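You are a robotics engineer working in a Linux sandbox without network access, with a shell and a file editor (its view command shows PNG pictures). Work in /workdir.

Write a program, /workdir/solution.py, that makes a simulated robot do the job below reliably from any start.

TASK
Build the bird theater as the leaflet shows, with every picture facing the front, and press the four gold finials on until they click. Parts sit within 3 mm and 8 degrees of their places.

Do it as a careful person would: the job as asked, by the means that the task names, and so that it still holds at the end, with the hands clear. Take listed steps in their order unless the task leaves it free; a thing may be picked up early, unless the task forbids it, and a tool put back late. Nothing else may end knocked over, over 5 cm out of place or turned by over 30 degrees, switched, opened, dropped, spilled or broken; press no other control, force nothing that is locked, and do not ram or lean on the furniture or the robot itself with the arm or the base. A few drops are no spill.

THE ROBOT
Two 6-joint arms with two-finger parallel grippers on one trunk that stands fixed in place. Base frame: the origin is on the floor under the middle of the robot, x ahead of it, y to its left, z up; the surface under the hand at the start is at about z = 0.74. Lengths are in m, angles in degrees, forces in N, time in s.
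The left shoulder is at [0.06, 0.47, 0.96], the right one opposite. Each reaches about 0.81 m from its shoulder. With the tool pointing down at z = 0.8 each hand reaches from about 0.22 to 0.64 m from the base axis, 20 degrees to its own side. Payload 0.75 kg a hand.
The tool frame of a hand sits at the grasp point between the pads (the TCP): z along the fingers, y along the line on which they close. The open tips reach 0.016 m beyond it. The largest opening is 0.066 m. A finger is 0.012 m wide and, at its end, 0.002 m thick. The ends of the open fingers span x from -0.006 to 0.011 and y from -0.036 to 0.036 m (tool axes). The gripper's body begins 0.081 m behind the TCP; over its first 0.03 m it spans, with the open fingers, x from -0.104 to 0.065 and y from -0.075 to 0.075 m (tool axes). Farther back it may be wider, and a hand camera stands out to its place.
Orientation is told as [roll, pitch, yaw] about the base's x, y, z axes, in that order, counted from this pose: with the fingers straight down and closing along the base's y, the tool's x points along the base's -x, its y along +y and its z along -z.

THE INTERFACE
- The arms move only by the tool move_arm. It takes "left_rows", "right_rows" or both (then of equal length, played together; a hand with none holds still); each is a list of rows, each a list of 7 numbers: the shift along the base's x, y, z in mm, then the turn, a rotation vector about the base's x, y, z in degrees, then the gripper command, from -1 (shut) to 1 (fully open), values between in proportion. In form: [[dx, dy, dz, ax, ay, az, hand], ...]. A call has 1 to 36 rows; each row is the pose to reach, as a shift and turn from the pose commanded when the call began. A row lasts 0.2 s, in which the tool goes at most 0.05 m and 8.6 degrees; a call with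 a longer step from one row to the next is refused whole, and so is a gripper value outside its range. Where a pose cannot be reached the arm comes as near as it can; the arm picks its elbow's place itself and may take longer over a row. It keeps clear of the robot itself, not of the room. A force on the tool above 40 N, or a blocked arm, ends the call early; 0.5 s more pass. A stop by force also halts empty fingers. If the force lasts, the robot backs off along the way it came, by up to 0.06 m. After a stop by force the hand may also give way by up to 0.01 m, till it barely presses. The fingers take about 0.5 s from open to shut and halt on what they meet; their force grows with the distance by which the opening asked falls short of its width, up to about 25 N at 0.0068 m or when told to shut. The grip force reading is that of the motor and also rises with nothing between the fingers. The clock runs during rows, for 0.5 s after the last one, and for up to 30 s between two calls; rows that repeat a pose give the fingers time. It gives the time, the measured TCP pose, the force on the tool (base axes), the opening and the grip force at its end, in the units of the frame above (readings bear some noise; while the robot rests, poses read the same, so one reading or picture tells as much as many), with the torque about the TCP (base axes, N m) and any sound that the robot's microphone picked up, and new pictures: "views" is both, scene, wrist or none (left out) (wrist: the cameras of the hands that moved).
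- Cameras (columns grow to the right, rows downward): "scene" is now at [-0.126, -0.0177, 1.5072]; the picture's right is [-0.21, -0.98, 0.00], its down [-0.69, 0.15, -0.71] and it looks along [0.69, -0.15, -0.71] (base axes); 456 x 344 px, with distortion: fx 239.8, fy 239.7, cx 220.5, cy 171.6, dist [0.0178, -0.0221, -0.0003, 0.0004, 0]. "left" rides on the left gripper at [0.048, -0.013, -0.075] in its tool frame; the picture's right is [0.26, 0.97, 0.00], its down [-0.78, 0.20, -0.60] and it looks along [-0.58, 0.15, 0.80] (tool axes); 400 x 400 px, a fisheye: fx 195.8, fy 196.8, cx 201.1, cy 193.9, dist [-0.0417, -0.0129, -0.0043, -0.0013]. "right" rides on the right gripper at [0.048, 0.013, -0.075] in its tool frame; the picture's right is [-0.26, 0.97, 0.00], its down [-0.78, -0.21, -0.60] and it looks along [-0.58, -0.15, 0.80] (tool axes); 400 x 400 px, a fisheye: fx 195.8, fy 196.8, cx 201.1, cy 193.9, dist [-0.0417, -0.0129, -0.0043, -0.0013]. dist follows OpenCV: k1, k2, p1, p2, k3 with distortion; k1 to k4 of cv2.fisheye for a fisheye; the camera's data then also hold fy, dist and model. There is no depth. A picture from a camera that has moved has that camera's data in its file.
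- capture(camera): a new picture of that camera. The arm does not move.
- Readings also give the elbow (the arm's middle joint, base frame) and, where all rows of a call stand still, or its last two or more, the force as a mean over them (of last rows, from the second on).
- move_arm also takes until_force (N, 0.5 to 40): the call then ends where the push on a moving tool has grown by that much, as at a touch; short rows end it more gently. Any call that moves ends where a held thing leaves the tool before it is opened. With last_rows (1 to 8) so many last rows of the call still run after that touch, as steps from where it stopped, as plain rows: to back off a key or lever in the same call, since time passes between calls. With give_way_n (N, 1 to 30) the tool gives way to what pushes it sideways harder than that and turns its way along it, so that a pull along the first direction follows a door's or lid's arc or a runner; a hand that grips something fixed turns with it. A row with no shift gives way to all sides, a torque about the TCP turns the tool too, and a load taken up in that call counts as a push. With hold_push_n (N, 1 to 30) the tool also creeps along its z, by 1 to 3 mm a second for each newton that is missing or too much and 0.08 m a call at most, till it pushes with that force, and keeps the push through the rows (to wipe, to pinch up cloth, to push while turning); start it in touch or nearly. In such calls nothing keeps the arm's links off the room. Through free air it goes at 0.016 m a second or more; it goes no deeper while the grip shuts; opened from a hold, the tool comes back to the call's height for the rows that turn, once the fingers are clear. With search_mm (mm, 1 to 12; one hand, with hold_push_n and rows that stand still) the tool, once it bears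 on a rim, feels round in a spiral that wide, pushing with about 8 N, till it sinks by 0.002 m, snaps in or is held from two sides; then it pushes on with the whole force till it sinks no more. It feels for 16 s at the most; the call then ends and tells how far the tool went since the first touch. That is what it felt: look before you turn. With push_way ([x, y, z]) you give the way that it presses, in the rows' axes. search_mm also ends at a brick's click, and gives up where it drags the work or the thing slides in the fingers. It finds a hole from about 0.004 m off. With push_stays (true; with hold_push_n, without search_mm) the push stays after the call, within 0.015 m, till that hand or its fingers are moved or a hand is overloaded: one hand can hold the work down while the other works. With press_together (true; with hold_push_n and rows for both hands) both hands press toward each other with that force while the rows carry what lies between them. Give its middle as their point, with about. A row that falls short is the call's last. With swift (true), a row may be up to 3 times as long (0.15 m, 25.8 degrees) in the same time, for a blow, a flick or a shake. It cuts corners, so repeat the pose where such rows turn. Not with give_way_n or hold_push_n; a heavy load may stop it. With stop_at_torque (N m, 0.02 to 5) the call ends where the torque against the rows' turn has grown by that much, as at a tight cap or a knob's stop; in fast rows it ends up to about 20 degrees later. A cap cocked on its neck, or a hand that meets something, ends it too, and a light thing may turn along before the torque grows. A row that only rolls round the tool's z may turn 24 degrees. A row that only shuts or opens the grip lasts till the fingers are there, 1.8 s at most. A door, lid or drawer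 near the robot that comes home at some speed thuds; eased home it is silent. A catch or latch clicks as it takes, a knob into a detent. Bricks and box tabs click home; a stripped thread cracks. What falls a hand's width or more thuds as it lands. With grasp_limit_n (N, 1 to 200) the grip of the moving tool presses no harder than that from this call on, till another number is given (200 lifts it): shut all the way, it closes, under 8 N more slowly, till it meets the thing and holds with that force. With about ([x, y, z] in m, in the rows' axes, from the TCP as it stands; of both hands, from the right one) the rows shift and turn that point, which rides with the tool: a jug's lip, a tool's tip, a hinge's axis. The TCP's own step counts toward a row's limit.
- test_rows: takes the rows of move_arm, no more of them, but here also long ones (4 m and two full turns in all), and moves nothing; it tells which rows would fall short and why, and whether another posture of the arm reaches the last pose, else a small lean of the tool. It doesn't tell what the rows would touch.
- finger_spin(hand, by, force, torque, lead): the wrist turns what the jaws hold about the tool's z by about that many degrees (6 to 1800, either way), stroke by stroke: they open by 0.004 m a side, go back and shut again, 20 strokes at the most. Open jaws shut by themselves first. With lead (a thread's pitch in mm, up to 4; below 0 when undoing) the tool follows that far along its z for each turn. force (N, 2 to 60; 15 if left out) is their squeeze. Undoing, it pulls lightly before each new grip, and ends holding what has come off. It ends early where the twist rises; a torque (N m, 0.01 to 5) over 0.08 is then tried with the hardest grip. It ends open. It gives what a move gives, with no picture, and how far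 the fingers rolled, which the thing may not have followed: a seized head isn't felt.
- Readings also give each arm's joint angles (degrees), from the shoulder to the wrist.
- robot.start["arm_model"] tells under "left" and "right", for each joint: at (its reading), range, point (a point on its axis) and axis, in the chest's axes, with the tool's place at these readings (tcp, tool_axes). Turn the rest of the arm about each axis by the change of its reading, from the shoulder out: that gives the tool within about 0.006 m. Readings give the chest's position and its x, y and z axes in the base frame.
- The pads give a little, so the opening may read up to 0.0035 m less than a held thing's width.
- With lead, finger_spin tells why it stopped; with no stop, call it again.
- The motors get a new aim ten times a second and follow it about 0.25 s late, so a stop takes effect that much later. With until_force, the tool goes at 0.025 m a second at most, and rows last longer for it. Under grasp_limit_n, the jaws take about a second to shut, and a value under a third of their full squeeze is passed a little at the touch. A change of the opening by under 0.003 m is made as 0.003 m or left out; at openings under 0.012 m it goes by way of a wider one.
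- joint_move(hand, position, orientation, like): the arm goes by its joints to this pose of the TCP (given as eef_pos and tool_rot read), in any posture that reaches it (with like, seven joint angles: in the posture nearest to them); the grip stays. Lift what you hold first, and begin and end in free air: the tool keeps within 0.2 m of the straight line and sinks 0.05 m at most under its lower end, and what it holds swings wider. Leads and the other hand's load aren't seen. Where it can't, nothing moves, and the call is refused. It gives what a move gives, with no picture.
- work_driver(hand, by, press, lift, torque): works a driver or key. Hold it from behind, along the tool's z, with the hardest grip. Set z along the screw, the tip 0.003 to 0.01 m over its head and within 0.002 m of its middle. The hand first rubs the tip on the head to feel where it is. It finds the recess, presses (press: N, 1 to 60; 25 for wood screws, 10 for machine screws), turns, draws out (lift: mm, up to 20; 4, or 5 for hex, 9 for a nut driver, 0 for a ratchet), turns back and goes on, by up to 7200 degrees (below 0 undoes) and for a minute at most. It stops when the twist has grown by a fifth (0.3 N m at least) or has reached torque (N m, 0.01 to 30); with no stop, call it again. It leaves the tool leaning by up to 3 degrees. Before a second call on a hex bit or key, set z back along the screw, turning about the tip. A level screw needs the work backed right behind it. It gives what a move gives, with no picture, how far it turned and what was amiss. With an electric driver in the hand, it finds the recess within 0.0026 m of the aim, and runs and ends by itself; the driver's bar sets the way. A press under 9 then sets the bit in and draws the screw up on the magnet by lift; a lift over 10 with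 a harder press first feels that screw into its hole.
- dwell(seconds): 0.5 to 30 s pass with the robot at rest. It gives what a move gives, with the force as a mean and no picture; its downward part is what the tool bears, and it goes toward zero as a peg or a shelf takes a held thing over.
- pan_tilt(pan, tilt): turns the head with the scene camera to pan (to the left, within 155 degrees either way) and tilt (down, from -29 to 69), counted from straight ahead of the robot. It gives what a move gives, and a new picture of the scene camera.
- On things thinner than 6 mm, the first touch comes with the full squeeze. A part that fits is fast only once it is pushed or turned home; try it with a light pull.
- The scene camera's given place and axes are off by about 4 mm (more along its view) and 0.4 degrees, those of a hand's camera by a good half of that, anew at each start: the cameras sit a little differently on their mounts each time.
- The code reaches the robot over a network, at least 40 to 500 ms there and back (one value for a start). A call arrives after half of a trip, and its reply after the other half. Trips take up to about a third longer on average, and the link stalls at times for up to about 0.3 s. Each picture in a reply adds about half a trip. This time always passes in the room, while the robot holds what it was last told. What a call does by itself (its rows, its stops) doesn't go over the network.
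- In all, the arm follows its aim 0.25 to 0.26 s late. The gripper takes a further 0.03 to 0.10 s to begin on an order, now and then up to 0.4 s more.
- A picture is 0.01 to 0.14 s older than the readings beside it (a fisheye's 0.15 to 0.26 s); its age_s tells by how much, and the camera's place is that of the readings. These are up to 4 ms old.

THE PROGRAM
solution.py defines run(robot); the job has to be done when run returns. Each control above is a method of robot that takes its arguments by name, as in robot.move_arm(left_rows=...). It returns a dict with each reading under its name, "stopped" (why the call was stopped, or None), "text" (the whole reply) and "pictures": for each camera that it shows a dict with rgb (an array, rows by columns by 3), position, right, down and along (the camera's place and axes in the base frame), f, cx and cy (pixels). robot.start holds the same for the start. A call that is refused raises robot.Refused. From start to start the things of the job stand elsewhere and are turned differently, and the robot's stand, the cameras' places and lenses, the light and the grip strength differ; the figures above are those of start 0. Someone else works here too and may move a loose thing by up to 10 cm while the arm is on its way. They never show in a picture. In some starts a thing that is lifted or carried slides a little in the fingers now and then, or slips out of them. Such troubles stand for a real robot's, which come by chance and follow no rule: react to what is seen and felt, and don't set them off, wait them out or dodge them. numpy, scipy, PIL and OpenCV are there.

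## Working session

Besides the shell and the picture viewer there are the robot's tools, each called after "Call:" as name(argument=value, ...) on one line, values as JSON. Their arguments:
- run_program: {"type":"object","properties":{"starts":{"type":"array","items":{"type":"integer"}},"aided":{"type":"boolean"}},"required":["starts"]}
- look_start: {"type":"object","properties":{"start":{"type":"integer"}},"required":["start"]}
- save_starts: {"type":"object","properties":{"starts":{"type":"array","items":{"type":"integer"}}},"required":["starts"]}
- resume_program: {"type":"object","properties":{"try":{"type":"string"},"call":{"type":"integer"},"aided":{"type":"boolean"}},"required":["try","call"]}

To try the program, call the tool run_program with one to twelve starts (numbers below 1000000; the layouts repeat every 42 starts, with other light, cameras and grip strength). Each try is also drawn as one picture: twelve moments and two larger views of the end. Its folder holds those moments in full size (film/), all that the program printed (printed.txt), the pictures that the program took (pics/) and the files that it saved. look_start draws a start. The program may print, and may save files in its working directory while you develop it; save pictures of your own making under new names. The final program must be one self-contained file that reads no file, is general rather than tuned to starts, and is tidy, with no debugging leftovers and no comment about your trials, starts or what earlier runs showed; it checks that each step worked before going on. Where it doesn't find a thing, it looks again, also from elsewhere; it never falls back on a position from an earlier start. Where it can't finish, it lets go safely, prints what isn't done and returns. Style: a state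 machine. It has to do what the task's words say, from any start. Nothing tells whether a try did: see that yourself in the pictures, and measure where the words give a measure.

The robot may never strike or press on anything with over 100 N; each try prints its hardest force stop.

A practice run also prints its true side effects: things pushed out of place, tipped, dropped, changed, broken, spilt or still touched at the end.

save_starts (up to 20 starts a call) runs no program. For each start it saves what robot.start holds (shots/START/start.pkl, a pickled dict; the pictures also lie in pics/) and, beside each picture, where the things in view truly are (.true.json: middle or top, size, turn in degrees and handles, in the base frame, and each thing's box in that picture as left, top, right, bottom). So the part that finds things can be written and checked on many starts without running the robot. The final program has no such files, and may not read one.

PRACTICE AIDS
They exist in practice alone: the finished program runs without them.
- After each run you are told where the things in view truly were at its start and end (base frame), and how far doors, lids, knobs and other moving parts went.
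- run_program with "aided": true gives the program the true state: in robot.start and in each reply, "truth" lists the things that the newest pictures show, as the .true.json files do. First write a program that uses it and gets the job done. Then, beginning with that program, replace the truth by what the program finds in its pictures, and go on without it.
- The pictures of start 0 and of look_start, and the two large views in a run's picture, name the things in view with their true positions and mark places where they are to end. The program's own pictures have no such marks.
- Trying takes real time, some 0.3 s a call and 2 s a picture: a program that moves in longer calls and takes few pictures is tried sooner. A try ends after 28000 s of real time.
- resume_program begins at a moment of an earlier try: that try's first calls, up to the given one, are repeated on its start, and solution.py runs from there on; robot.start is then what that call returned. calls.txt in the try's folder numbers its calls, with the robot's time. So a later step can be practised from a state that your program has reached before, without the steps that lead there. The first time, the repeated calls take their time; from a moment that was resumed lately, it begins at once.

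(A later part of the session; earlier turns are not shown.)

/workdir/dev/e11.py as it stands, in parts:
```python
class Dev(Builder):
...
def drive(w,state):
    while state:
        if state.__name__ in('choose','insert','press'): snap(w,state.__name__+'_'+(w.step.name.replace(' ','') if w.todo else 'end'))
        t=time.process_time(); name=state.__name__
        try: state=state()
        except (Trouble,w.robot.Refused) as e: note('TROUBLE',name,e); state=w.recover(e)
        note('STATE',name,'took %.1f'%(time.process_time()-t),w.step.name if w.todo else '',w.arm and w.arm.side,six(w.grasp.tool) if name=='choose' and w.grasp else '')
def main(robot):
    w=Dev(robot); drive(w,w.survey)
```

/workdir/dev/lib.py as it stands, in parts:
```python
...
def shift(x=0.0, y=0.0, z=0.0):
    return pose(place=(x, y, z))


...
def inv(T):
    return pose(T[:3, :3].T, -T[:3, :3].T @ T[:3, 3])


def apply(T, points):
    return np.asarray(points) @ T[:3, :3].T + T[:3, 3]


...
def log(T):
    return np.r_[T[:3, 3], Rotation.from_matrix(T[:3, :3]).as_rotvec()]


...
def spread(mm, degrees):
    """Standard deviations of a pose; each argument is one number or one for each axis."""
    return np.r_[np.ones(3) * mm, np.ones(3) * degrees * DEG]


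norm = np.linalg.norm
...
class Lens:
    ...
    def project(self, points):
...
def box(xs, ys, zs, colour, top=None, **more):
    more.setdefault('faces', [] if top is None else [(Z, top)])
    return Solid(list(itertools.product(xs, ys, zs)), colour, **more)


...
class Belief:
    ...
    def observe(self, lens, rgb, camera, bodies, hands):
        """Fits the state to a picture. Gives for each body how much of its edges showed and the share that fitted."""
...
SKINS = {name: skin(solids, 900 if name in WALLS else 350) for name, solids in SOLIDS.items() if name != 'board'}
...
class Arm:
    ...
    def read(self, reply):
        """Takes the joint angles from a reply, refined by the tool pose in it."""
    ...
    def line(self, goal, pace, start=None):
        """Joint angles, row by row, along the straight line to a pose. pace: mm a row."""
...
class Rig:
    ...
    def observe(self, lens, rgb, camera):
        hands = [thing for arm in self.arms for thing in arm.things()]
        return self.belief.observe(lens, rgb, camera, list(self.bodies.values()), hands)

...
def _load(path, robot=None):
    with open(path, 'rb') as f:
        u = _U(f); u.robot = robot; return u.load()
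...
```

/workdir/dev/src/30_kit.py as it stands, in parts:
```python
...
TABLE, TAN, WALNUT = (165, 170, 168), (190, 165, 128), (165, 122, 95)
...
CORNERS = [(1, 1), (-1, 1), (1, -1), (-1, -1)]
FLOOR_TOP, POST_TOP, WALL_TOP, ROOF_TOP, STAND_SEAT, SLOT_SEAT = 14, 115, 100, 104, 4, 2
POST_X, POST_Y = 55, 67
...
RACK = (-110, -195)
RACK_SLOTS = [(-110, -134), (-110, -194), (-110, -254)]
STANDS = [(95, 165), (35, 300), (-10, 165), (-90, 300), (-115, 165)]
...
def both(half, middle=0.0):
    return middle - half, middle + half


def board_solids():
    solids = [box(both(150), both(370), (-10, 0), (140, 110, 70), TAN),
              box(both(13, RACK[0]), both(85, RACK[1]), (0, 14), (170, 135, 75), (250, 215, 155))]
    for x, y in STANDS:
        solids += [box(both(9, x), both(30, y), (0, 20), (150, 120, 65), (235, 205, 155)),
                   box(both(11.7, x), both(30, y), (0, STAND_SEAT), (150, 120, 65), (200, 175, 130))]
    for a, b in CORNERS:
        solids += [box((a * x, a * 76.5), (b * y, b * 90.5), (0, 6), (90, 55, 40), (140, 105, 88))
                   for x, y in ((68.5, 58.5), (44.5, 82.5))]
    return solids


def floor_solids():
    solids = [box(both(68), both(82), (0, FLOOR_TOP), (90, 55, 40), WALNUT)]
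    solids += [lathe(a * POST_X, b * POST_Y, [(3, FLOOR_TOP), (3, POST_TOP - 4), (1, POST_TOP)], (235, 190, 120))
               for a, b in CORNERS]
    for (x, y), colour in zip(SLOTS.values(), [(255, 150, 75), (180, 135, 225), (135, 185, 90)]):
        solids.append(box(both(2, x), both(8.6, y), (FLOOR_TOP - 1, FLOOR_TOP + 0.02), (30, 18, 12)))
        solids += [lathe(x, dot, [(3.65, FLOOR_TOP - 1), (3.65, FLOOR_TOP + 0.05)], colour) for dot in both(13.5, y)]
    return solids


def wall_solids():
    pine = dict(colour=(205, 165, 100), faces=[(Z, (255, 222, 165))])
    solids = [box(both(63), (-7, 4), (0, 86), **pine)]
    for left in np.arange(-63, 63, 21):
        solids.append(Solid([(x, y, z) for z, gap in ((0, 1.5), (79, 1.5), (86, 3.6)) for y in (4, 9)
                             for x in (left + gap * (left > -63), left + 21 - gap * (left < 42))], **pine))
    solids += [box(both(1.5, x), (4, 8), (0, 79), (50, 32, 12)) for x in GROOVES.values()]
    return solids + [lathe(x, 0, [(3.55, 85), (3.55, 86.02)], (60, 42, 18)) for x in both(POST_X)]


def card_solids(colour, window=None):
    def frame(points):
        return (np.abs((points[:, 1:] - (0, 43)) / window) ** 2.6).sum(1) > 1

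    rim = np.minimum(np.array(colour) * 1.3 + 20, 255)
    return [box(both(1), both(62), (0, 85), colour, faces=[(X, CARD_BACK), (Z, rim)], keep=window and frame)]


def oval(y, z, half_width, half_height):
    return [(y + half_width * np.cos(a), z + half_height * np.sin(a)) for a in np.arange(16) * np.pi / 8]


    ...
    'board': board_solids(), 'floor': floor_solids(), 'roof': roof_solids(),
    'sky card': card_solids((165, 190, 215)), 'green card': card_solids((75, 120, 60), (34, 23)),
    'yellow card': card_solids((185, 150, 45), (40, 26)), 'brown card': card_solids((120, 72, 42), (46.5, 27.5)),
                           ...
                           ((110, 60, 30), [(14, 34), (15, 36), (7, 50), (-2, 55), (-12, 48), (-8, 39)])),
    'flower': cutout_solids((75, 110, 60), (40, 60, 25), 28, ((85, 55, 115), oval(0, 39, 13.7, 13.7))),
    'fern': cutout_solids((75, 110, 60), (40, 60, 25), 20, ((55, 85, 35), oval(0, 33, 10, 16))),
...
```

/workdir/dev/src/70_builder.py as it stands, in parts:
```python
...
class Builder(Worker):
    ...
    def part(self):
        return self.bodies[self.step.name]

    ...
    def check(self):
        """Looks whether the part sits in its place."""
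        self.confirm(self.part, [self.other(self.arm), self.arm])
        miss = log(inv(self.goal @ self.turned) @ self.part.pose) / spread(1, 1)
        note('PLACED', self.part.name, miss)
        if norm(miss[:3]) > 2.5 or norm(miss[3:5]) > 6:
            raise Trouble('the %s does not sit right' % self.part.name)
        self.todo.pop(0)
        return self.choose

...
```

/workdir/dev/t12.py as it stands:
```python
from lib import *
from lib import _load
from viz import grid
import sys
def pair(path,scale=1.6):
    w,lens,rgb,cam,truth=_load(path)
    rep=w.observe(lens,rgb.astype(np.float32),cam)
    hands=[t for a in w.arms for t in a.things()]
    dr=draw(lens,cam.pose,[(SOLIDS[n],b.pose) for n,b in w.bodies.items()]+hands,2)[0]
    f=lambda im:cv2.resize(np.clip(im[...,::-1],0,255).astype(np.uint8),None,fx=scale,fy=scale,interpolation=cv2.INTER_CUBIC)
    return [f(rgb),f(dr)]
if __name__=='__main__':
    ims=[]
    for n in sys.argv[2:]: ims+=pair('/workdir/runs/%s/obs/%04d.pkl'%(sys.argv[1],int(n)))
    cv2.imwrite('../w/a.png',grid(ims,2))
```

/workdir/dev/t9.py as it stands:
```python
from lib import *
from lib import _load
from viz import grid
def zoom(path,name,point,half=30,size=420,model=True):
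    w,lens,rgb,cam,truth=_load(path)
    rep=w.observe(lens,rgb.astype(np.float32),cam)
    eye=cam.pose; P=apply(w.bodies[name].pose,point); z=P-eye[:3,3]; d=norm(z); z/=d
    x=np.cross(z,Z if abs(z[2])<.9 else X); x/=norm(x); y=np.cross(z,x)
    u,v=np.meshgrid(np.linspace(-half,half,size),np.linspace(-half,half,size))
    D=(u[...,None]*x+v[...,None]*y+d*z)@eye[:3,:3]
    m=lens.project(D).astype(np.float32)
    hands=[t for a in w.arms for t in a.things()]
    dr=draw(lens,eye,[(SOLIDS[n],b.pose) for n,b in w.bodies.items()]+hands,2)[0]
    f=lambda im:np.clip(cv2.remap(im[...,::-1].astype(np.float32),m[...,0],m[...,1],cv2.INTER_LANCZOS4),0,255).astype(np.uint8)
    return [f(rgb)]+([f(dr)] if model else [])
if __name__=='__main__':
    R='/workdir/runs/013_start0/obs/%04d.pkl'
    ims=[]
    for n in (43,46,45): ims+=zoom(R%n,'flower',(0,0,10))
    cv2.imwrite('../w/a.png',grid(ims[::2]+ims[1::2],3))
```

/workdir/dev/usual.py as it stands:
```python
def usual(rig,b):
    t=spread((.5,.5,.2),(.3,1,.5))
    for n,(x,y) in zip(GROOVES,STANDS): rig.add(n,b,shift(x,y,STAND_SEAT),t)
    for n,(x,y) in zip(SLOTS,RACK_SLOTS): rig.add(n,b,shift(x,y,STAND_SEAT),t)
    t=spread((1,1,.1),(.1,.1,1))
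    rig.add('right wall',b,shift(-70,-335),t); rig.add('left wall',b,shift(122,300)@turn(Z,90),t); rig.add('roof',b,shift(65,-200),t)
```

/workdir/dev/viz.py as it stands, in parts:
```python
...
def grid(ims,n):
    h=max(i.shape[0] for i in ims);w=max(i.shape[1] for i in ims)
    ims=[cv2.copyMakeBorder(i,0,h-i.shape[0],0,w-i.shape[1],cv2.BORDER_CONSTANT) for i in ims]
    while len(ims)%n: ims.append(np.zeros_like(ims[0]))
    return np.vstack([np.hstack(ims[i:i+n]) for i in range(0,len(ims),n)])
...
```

View /workdir/w/a.png

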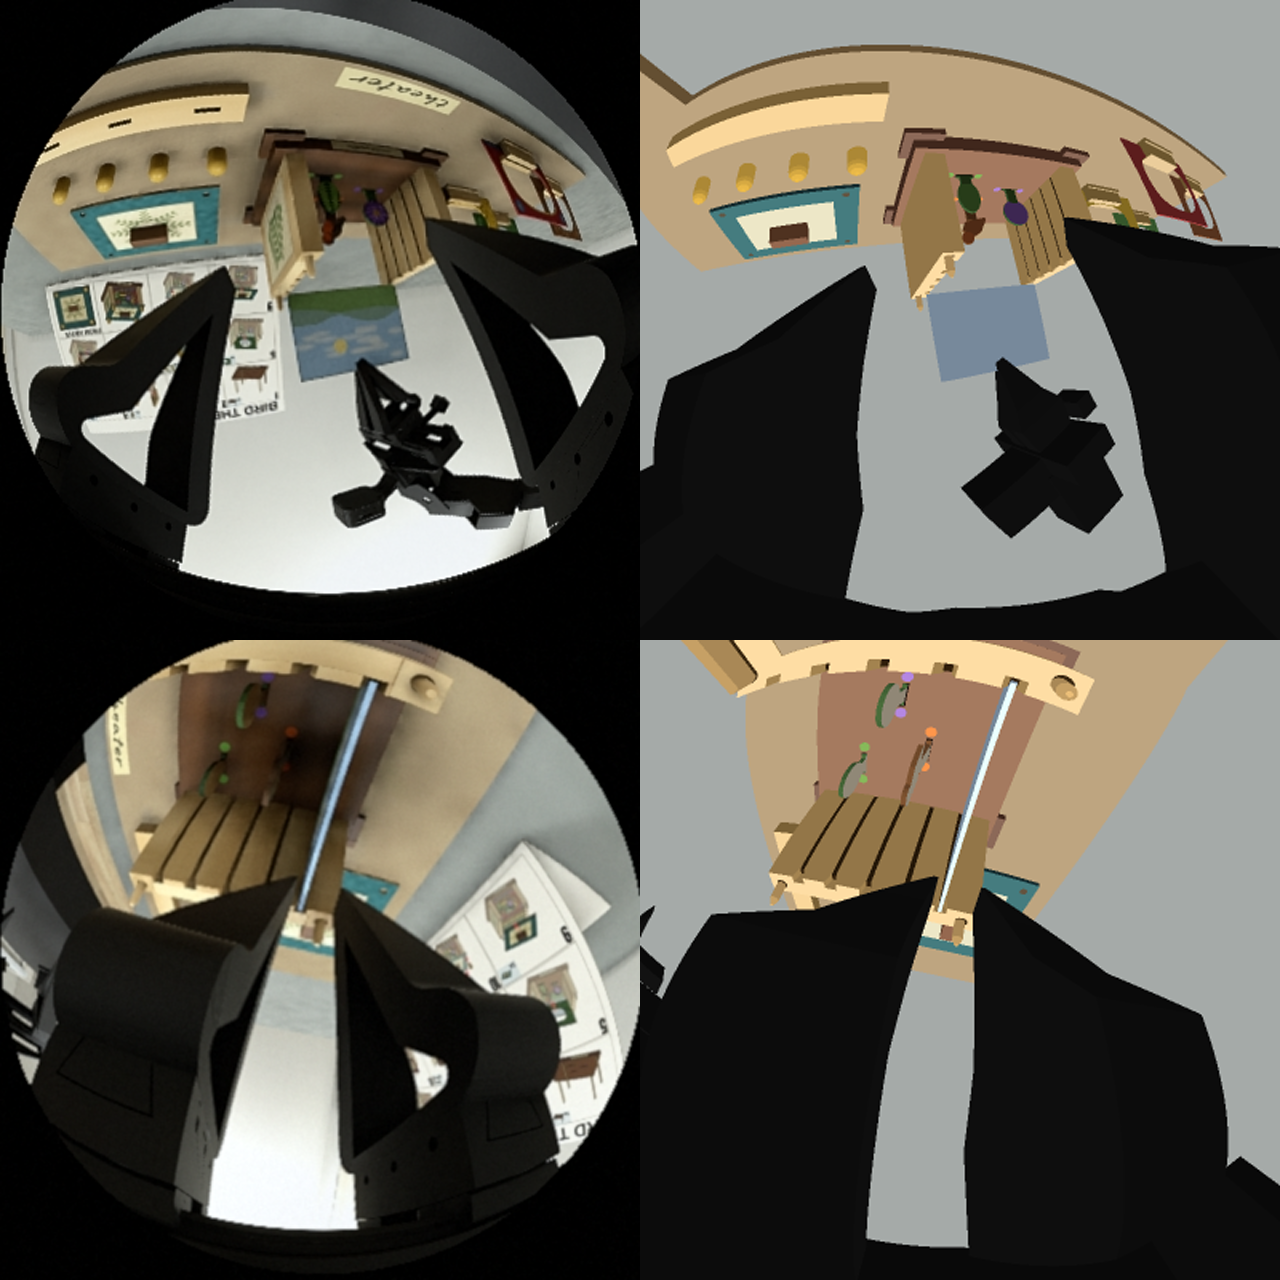

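```bash
cd /workdir/dev; cat > t13.py <<'E'
from lib import *
from lib import _load
from viz import grid
import pickle
L=pickle.load(open('/workdir/runs/018_start21/log.pkl','rb'))
for k in (3,-1):
    print([(t['name'][:6],t['size'],t['foot_top_z']) for t in L[k][3]['truth'] if 'finial' not in t['name']])
def rect(n,name,origin,U,V,us,vs,s=3,run='018_start21'):
    w,lens,rgb,cam,truth=_load('/workdir/runs/%s/obs/%04d.pkl'%(run,n)); w.observe(lens,rgb.astype(np.float32),cam)
    u,v=np.meshgrid(np.arange(us[0],us[1],1/s),np.arange(vs[1],vs[0],-1/s))
    P=apply(inv(cam.pose)@w.bodies[name].pose,origin+u[...,None]*U+v[...,None]*V); m=lens.project(P).astype(np.float32)
    im=cv2.remap(rgb[...,::-1],m[...,0],m[...,1],cv2.INTER_LANCZOS4)
    for a in range(int(np.ceil(us[0]/10))*10,us[1],10): cv2.line(im,(int((a-us[0])*s),0),(int((a-us[0])*s),10 if a else 25),(0,0,255))
    for a in range(int(np.ceil(vs[0]/10))*10,vs[1],10): cv2.line(im,(0,int((vs[1]-a)*s)),(10 if a else 25,int((vs[1]-a)*s)),(0,0,255))
    return im
if __name__=='__main__':
    ims=[rect(157,'sky card',-X,-Y,Z,(-70,70),(-5,95)),rect(157,'right wall',-7*Y,X,Z,(-70,70),(-5,95)),rect(157,'board',-130*X,-Y,X,(-70,70),(-30,70)),
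         rect(157,'board',np.array([-110,-195,14]),-Y,X,(-95,95),(-25,25),2.2),rect(157,'floor',-68*X,-Y,Z,(-95,95),(-10,30),2.2),rect(35,'red card',-X,-Y,Z,(-70,70),(-5,95))]
    cv2.imwrite('../w/a.png',grid(ims,3))
E
python3 t13.py
```

```text
[('groove', [0.016, 0.126, 0.086], [0.75, 0.836]), ('groove', [0.016, 0.126, 0.086], [0.75, 0.836]), ('sky ca', [0.124, 0.002, 0.085], [0.754, 0.839]), ('green ', [0.124, 0.002, 0.085], [0.754, 0.839]), ('yellow', [0.124, 0.002, 0.085], [0.754, 0.839]), ('brown ', [0.124, 0.002, 0.085], [0.754, 0.839]), ('red cu', [0.124, 0.002, 0.085], [0.754, 0.839]), ('robin ', [0.03, 0.003, 0.062], [0.754, 0.816]), ('purple', [0.028, 0.003, 0.052], [0.754, 0.806]), ('fern c', [0.02, 0.003, 0.049], [0.754, 0.803]), ('theate', [0.16, 0.132, 0.022], [0.75, 0.772]), ('theate', [0.164, 0.136, 0.115], [0.75, 0.865])]
[('groove', [0.016, 0.126, 0.086], [0.764, 0.85]), ('groove', [0.016, 0.126, 0.086], [0.764, 0.85]), ('sky ca', [0.124, 0.002, 0.085], [0.764, 0.849]), ('green ', [0.124, 0.002, 0.085], [0.754, 0.839]), ('yellow', [0.124, 0.002, 0.085], [0.754, 0.839]), ('brown ', [0.124, 0.002, 0.085], [0.754, 0.839]), ('red cu', [0.124, 0.002, 0.085], [0.754, 0.839]), ('robin ', [0.03, 0.003, 0.062], [0.754, 0.816]), ('purple', [0.028, 0.003, 0.052], [0.754, 0.806]), ('fern c', [0.02, 0.003, 0.049], [0.754, 0.803]), ('theate', [0.16, 0.132, 0.022], [0.75, 0.772]), ('theate', [0.164, 0.136, 0.115], [0.75, 0.865])]
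```

View /workdir/w/a.png

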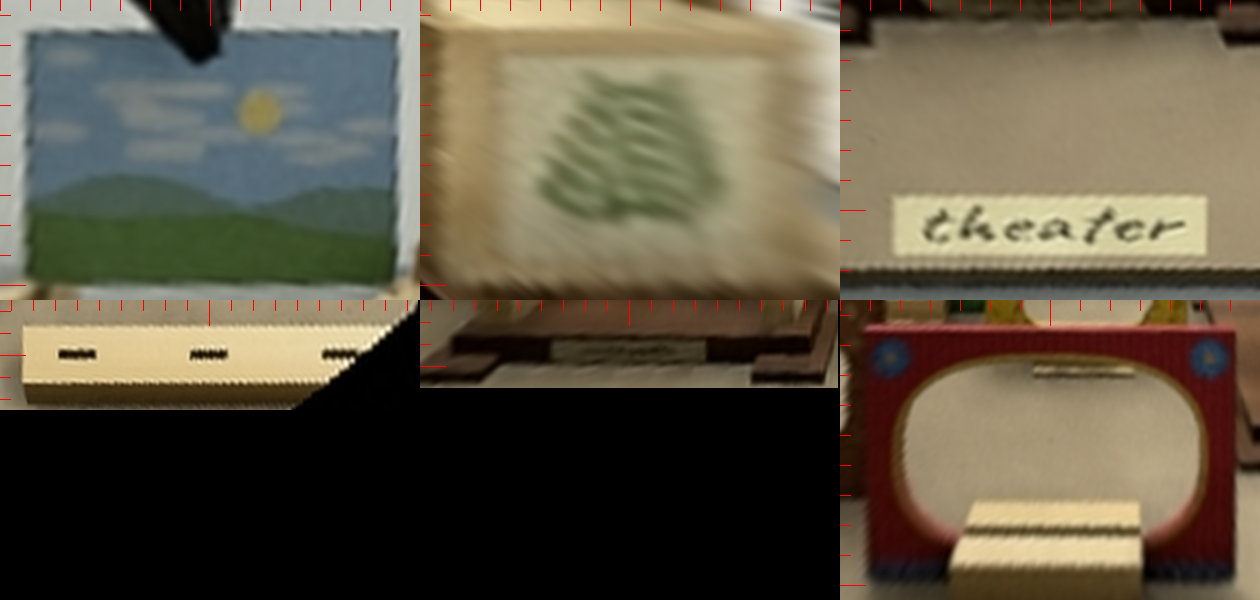

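```bash
cd /workdir/dev; python3 - <<'E'
def sub(f,a,b,n=1):
    s=open(f).read(); assert s.count(a)>=1,(f,a); open(f,'w').write(s.replace(a,b) if n==0 else s.replace(a,b,n))
f='src/30_kit.py'
sub(f,'FLOOR_TOP, POST_TOP, WALL_TOP, ROOF_TOP, STAND_SEAT, SLOT_SEAT = 14, 115, 100, 104, 4, 2','SEAT, FLOOR_TOP, WALL_TOP, ROOF_TOP, POST_TOP = 4, 14, 100, 104, 115')
sub(f,'STAND_SEAT','SEAT',0); sub('src/55_jobs.py','SLOT_SEAT','SEAT',0); sub('usual.py','STAND_SEAT','SEAT',0)
sub(f,'RACK_SLOTS = [(-110, -134), (-110, -194), (-110, -254)]','RACK_SLOTS = [(-110, -135), (-110, -195), (-110, -255)]')
sub(f,'''(250, 215, 155))]
''','''(250, 215, 155)),
              box((-145, -125), both(52), (-1, 0.02), (255, 245, 180))]
    solids += [box(both(2, x), both(8.6, y), (13, 14.02), (70, 50, 20)) for x, y in RACK_SLOTS]
''')
sub(f,'''(90, 55, 40), WALNUT)]''','''(90, 55, 40), WALNUT),
              box((-68.02, -67), both(35), (3, 12), (130, 120, 85))]''')
sub(f,'''    solids = [box(both(63), (-7, 4), (0, 86), **pine)]''','''    solids = [box(both(63), (-7, 4), (0, 86), **pine), box(both(44), (-7.02, -6), (10, 76), (215, 205, 155))]''')
sub(f,"""    'sky card': card_solids((165, 190, 215)), 'green card'""","""    'sky card': card_solids((140, 165, 195)) + [box((-1.02, 0), both(61.9), (0.1, 25), (85, 125, 65))],
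    'green card'""")
E
./mk usual.py e11.py; cat > t14.py <<'E'
from t9 import *
R='/workdir/runs/018_start21/obs/%04d.pkl'
ims=[]
for n,name in ((23,'flower'),(45,'fern'),(67,'robin')): ims+=zoom(R%n,name,(0,0,28),half=40)
cv2.imwrite('../w/a.png',grid(ims[::2]+ims[1::2],3))
E
python3 t14.py
```

```text
(no output)
```

View /workdir/w/a.png

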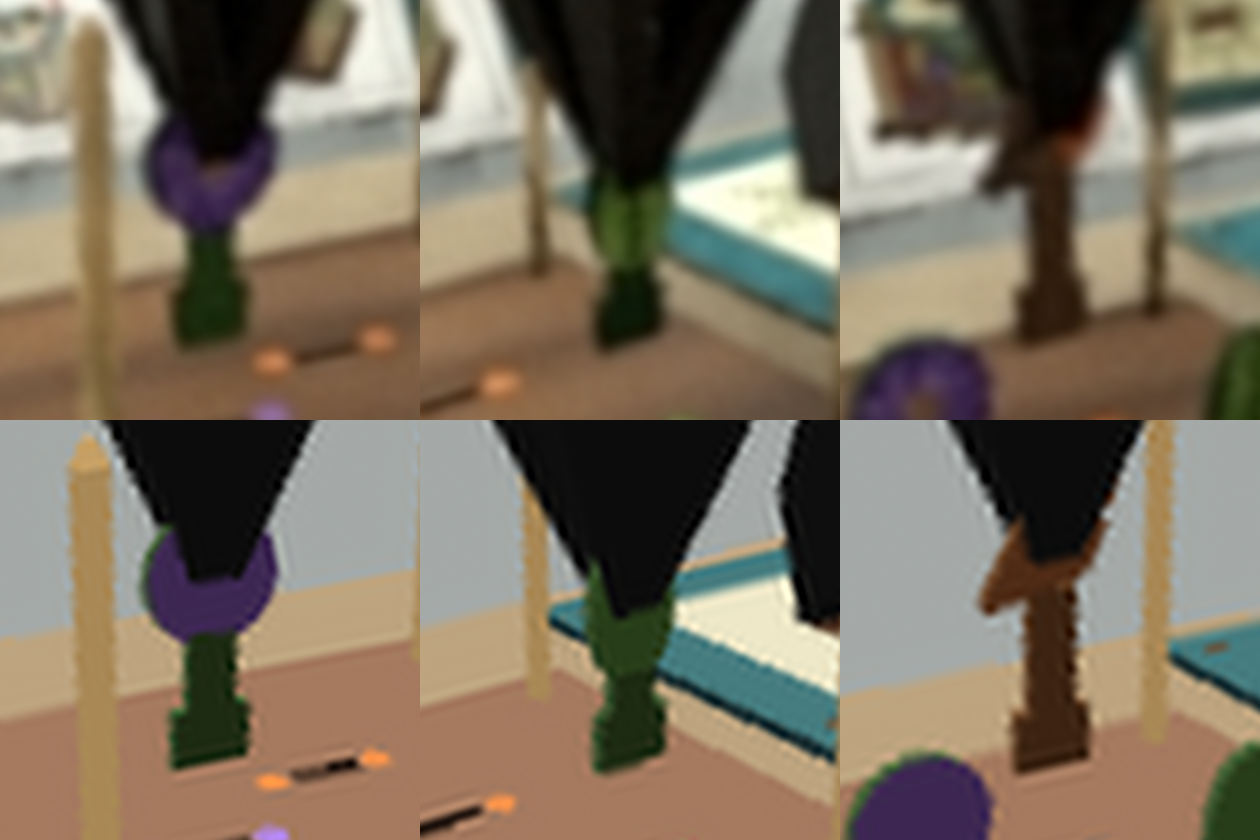

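```bash
cd /workdir/dev; python3 - <<'E'
def sub(f,a,b,n=1):
    s=open(f).read(); assert s.count(a)>=1,(f,a); open(f,'w').write(s.replace(a,b) if n==0 else s.replace(a,b,n))
sub('src/30_kit.py','oval(0, 39, 13.7, 13.7)','oval(0, 38.3, 13.8, 13.8)')
sub('src/70_builder.py','''        miss = log(inv(self.goal @ self.turned) @ self.part.pose) / spread(1, 1)
''','''        middle = shift(*SKINS[self.part.name][0].mean(0))
        miss = log(inv(self.goal @ self.turned @ middle) @ self.part.pose @ middle) / spread(1, 1)
''')
sub('src/70_builder.py','if norm(miss[:3]) > 2.5 or norm(miss[3:5]) > 6:','if norm(miss[:2]) > 3 or abs(miss[2]) > 2.2 or norm(miss[3:5]) > 7:')
sub('e11.py','''def main(robot):
    w=Dev(robot); drive(w,w.survey)''','''RESUME=None
def main(robot):
    if RESUME:
        w=_load(RESUME,robot); drive(w,getattr(w,os.path.basename(RESUME).split('_')[0]))
    else:
        w=Dev(robot); drive(w,w.survey)''')
E
cat > mkr <<'E'
#!/bin/bash
# mkr RUN SNAPNAME : builds a program that goes on from a snapshot
cd /workdir/dev; f=$(ls /workdir/runs/$1/snap/$2*.pkl | head -1); echo "RESUME='$f'" > /tmp/res.py; ./mk ${EXP:-usual.py e11.py} /tmp/res.py; echo $f
E
chmod +x mkr; ./mkr 018_start21 choose_skycard
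```

```text
/workdir/runs/018_start21/snap/choose_skycard_145.pkl
```

Call:
resume_program(try="018_start21", call=145, aided=true)

```text
start 21: the program ran to its end; ended at 615 s after 175 calls; force stops 0; side effects: th finial0 is still touched; picture: runs/019_start21/film.png
truly, at the start (base frame, m): grooved wall middle [0.516, 0.17, 0.793], turned -180.0 degrees; grooved wall middle [0.325, -0.464, 0.793], turned 90.0 degrees; sky card middle [0.49, 0.035, 0.796], turned -90.0 degrees; green hedge card middle [0.43, 0.17, 0.796], turned -90.0 degrees; yellow leaf card middle [0.385, 0.035, 0.796], turned -90.0 degrees; brown leaf card middle [0.305, 0.17, 0.796], turned -90.0 degrees; red curtain card middle [0.279, 0.035, 0.797], turned -90.0 degrees; robin cutout middle [0.285, -0.264, 0.785], turned -90.0 degrees; purple flower cutout middle [0.285, -0.325, 0.78], turned -90.0 degrees; fern cutout middle [0.285, -0.385, 0.778], turned -90.0 degrees; theater roof middle [0.46, -0.33, 0.761], turned -90.0 degrees; gold finial middle [0.347, -0.255, 0.761], turned -90.0 degrees; gold finial middle [0.347, -0.303, 0.761], turned -90.0 degrees; gold finial middle [0.347, -0.351, 0.761], turned -90.0 degrees; gold finial middle [0.347, -0.399, 0.761], turned -90.0 degrees; theater floor middle [0.395, -0.13, 0.807], turned -90.0 degrees
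truly, at the end (base frame, m): grooved wall middle [0.395, -0.036, 0.807], turned -90.0 degrees; grooved wall middle [0.396, -0.168, 0.807], turned 91.0 degrees; sky card middle [0.437, -0.101, 0.806], turned -90.0 degrees; green hedge card middle [0.417, -0.102, 0.806], turned -90.0 degrees; yellow leaf card middle [0.396, -0.103, 0.806], turned -90.0 degrees; brown leaf card middle [0.375, -0.102, 0.806], turned -90.0 degrees; red curtain card middle [0.354, -0.103, 0.806], turned -90.0 degrees; robin cutout middle [0.407, -0.113, 0.785], turned -90.0 degrees; purple flower cutout middle [0.385, -0.076, 0.78], turned -90.0 degrees; fern cutout middle [0.365, -0.132, 0.778], turned -90.0 degrees; theater roof middle [0.397, -0.102, 0.861], turned -90.0 degrees; gold finial middle [0.45, -0.035, 0.897], turned -150.0 degrees; gold finial middle [0.349, -0.276, 0.761], turned -89.0 degrees; gold finial middle [0.349, -0.324, 0.761], turned -90.0 degrees; gold finial middle [0.35, -0.372, 0.761], turned -90.0 degrees; theater floor middle [0.396, -0.102, 0.807], turned -89.0 degrees
rouble
  File "solution.py", line 1592, in drive
    try: state=state()
               ~~~~~^^
  File "solution.py", line 1409, in carry
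    self.confirm(part, [self.other(arm), arm])
    ~~~~~~~~~~~~^^^^^^^^^^^^^^^^^^^^^^^^^^^^^^
  File "solution.py", line 1392, in confirm
    raise Trouble('the %s is not where it should be' % part.name)
<run_path>.Trouble: the finial 1 is not where it should be
```

```bash
cd /workdir/runs/019_start21; grep -v " look \|SNAP\|STATE [fcir][eanh][^o]" out.txt | cut -c1-170 | tail -90
```

```text
[0 0s] STATE choose took 0.0 sky card left [ -0.     3.8   91.93 113.44 113.44 -25.15]
[18 314s]   guide 6 to 83.5 [-1.17  0.85 82.41  0.21  0.11 -0.19] [-4.0, 3.2, -3.6] 0.8
[19 316s]   guide 4 to 79.0 [ 0.03  0.44 80.43  0.11  0.05 -0.06] [0.5, -0.3, 2.6] 0.8
[20 319s]   guide 6 to 62.8 [ 0.07  1.38 64.02  0.18 -0.18  0.06] [1.7, -0.4, 2.4] 0.8
[21 322s]   guide 6 to 46.6 [-0.01  0.71 47.07 -0.12 -0.05  0.08] [1.2, -1.6, 2.2] 0.8
[22 324s]   guide 6 to 30.4 [ 1.21 -0.1  31.63 -0.11 -0.24  0.13] [0.2, -0.4, 2.4] 0.8
[23 327s]   guide 6 to 14.2 [ 0.2  -0.16 14.59 -0.   -0.   -0.1 ] [0.7, 0.5, 2.5] 0.8
[24 329s]   guide 6 to -2.0 [-0.57  0.26 -0.54 -0.08 -0.03 -0.1 ] [0.5, -0.2, 6.0] 0.8
[28 333s] PLACED sky card [-0.34  0.49 -0.23 -0.17  0.36 -0.05]
[28 333s] STATE choose took 0.0 green card left [ -0.     0.89  92.34 119.27 119.27 -15.7 ]
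[42 359s]   guide 7 to 83.5 [-0.14  0.57 84.41  0.07  0.05  0.01] [-3.2, 4.3, -2.7] 0.8
[43 367s]   guide 31 to 83.5 [ 0.25 -0.39 84.63 -0.09 -0.05  0.13] [-6.8, 6.8, -1.9] 0.8
[44 369s]   guide 5 to 79.0 [-0.11 -0.42 79.57 -0.06  0.11  0.07] [0.5, -0.9, 2.1] 0.8
[45 372s]   guide 6 to 62.8 [-0.53  0.42 62.11  0.09 -0.02 -0.1 ] [0.3, 0.9, 1.7] 0.8
[46 374s]   guide 5 to 46.6 [-0.36  0.52 47.08  0.1   0.08 -0.07] [1.4, -1.6, 4.1] 0.8
[47 377s]   guide 6 to 30.4 [ 0.17 -0.21 31.13  0.08  0.09  0.14] [0.7, 0.1, 2.8] 0.8
[48 379s]   guide 6 to 14.2 [-0.36  0.98 14.71  0.04 -0.05  0.16] [-1.0, 0.7, 1.7] 0.8
[49 382s]   guide 6 to -2.0 [ 1.32 -0.24  0.17 -0.14 -0.18  0.14] [-0.8, 1.6, 4.6] 0.8
[53 386s] PLACED green card [ 0.15  0.27  1.36 -1.    0.15 -0.42]
[53 386s] STATE choose took 0.1 yellow card left [ -0.     0.89  92.34 119.27 119.27 -15.7 ]
[70 414s]   guide 7 to 83.5 [-1.95  1.56 84.09  0.17  0.27 -0.02] [-2.2, 3.8, -1.3] 0.8
[71 416s]   guide 5 to 79.0 [-1.07  0.81 79.22  0.09  0.14  0.13] [0.1, 0.0, 2.0] 0.8
[72 419s]   guide 6 to 62.8 [ 0.09  0.28 63.91  0.    0.04  0.33] [0.7, -0.3, 2.9] 0.8
[73 422s]   guide 6 to 46.6 [-1.21 -0.1  46.63  0.01  0.2  -0.1 ] [0.7, -1.8, 3.1] 0.8
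[74 424s]   guide 6 to 30.4 [-0.09  1.08 30.95  0.02 -0.11  0.03] [1.0, -0.9, 2.6] 0.8
[75 427s]   guide 6 to 14.2 [-0.86  0.1  15.37 -0.03  0.14 -0.2 ] [1.3, -0.8, 2.1] 0.8
[76 429s]   guide 6 to -2.0 [-0.35 -1.13  0.19 -0.22  0.05 -0.23] [1.0, -0.4, 8.8] 0.8
[80 433s] PLACED yellow card [-0.1  -1.04  0.53 -0.09 -0.02 -0.35]
[80 433s] STATE choose took 0.0 brown card left [ -0.     0.89  92.34 119.27 119.27 -15.7 ]
[95 461s]   guide 6 to 83.5 [-0.33 -0.14 84.4  -0.09  0.05 -0.17] [-2.7, 2.9, -2.9] 0.8
[96 468s]   guide 31 to 83.5 [-0.08 -1.03 84.23 -0.07  0.07 -0.3 ] [-5.6, 5.8, -2.3] 0.8
[97 471s]   guide 5 to 79.0 [ 0.71  0.11 80.31 -0.04 -0.13 -0.31] [0.5, -0.3, 2.6] 0.8
[98 474s]   guide 6 to 62.8 [-0.29  0.59 61.49  0.17  0.19 -0.06] [0.6, -0.9, 2.2] 0.8
[99 476s]   guide 5 to 46.6 [-0.58  0.58 45.47  0.13  0.19 -0.05] [-1.5, 1.3, 1.1] 0.8
[100 478s]   guide 5 to 30.4 [-0.05  0.99 29.96  0.28  0.12 -0.17] [-0.2, 1.4, 2.3] 0.8
[101 481s]   guide 5 to 14.2 [ 0.59 -0.43 15.37  0.13  0.05 -0.18] [1.1, -0.7, 3.0] 0.8
[102 483s]   guide 6 to -2.0 [ 0.72 -0.1  -0.07 -0.11 -0.21 -0.12] [1.1, -0.4, 8.0] 0.8
[106 487s] PLACED brown card [-0.02  0.22 -0.06 -0.45  0.22 -0.64]
[106 487s] STATE choose took 0.1 red card left [ -0.     0.89  92.34 119.27 119.27 -15.7 ]
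[120 511s]   guide 6 to 83.5 [-1.5  -0.94 83.59  0.03  0.13 -0.23] [0.2, -2.0, -0.2] 0.8
[121 514s]   guide 5 to 79.0 [-0.29  0.2  79.6  -0.08 -0.06 -0.08] [1.1, -1.5, 2.6] 0.8
[122 516s]   guide 6 to 62.8 [-0.87 -0.15 63.09 -0.02  0.21 -0.15] [0.7, -1.7, 2.6] 0.8
[123 519s]   guide 6 to 46.6 [-0.53  0.42 46.96 -0.03 -0.15  0.08] [1.3, 0.0, 2.8] 0.8
[124 521s]   guide 6 to 30.4 [-0.39  0.23 30.83  0.07  0.15  0.03] [1.3, -0.6, 2.2] 0.8
[125 524s]   guide 6 to 14.2 [ 0.06  0.82 14.39  0.06 -0.22  0.22] [0.6, -1.0, 3.6] 0.8
[126 526s]   guide 6 to -2.0 [ 1.06 -0.51 -0.09 -0.22 -0.04  0.25] [1.4, 0.2, 10.0] 0.8
[130 530s] PLACED red card [ 0.27  0.16 -0.02 -0.39 -0.03 -0.28]
[144 558s] STATE choose took 1.5 roof right [   0.      3.5    24.5  -127.28  127.28    0.  ]
[144 558s] STATE choose took 0.0 roof right [   0.      3.5    24.5  -127.28  127.28    0.  ]
[159 586s]   guide 7 to 12.5 [-0.09  0.11 12.9   0.11  0.04 -0.  ] [-1.8, -1.4, -2.1] 17.2
[160 589s]   guide 5 to 8.0 [ 0.41 -0.12  8.09  0.06 -0.34 -0.01] [2.4, 1.4, 2.1] 17.2
[161 591s]   guide 4 to -2.0 [ 0.77  0.44 -0.37  0.27 -0.16  0.1 ] [-1.0, 0.9, 4.7] 17.2
[165 595s] PLACED roof [ 0.77  0.19 -0.38  0.13  0.21  0.07]
[165 595s] STATE choose took 0.5 finial 1 right [   0.06   -0.1    22.95 -148.44   85.7    19.54]
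[175 615s] TROUBLE carry the finial 1 is not where it should be
[175 615s] Traceback (most recent call last):
  File "solution.py", line 1548, in run
    try: main(_R)
         ~~~~^^^^
  File "solution.py", line 1598, in main
    w=_load(RESUME,robot); drive(w,getattr(w,os.path.basename(RESUME).split('_')[0]))
                           ~~~~~^^^^^^^^^^^^^^^^^^^^^^^^^^^^^^^^^^^^^^^^^^^^^^^^^^^^^
  File "solution.py", line 1593, in drive
    except (Trouble,w.robot.Refused) as e: note('TROUBLE',name,e); state=w.recover(e)
                                                                         ~~~~~~~~~^^^
  File "solution.py", line 1482, in recover
    raise trouble
  File "solution.py", line 1592, in drive
    try: state=state()
               ~~~~~^^
  File "solution.py", line 1409, in carry
    self.confirm(part, [self.other(arm), arm])
    ~~~~~~~~~~~~^^^^^^^^^^^^^^^^^^^^^^^^^^^^^^
  File "solution.py", line 1392, in confirm
    raise Trouble('the %s is not where it should be' % part.name)
<run_path>.Trouble: the finial 1 is not where it should be
```

```bash
cd /workdir; ls dev dev/src; wc -l dev/src/*
```

```text
dev:
e1.py
e10.py
e11.py
e2.py
e3.py
e4.py
e5.py
e6.py
e7.py
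e8.py
e9.py
harness.py
kin.py
kit0.py
kit1.py
lib.py
mk
mkr
src
t1.py
t10.py
t11.py
t12.py
t13.py
t14.py
t2.py
t3.py
t4.py
t5.py
t6.py
t7.py
t8.py
t9.py
usual.py
vis.py
viz.py
xlib.py

dev/src:
10_geometry.py
20_drawing.py
30_kit.py
40_belief.py
45_search.py
50_arm.py
55_jobs.py
60_skills.py
70_builder.py
  127 dev/src/10_geometry.py
  231 dev/src/20_drawing.py
  117 dev/src/30_kit.py
  134 dev/src/40_belief.py
  101 dev/src/45_search.py
  297 dev/src/50_arm.py
   32 dev/src/55_jobs.py
  257 dev/src/60_skills.py
  188 dev/src/70_builder.py
 1484 total
```

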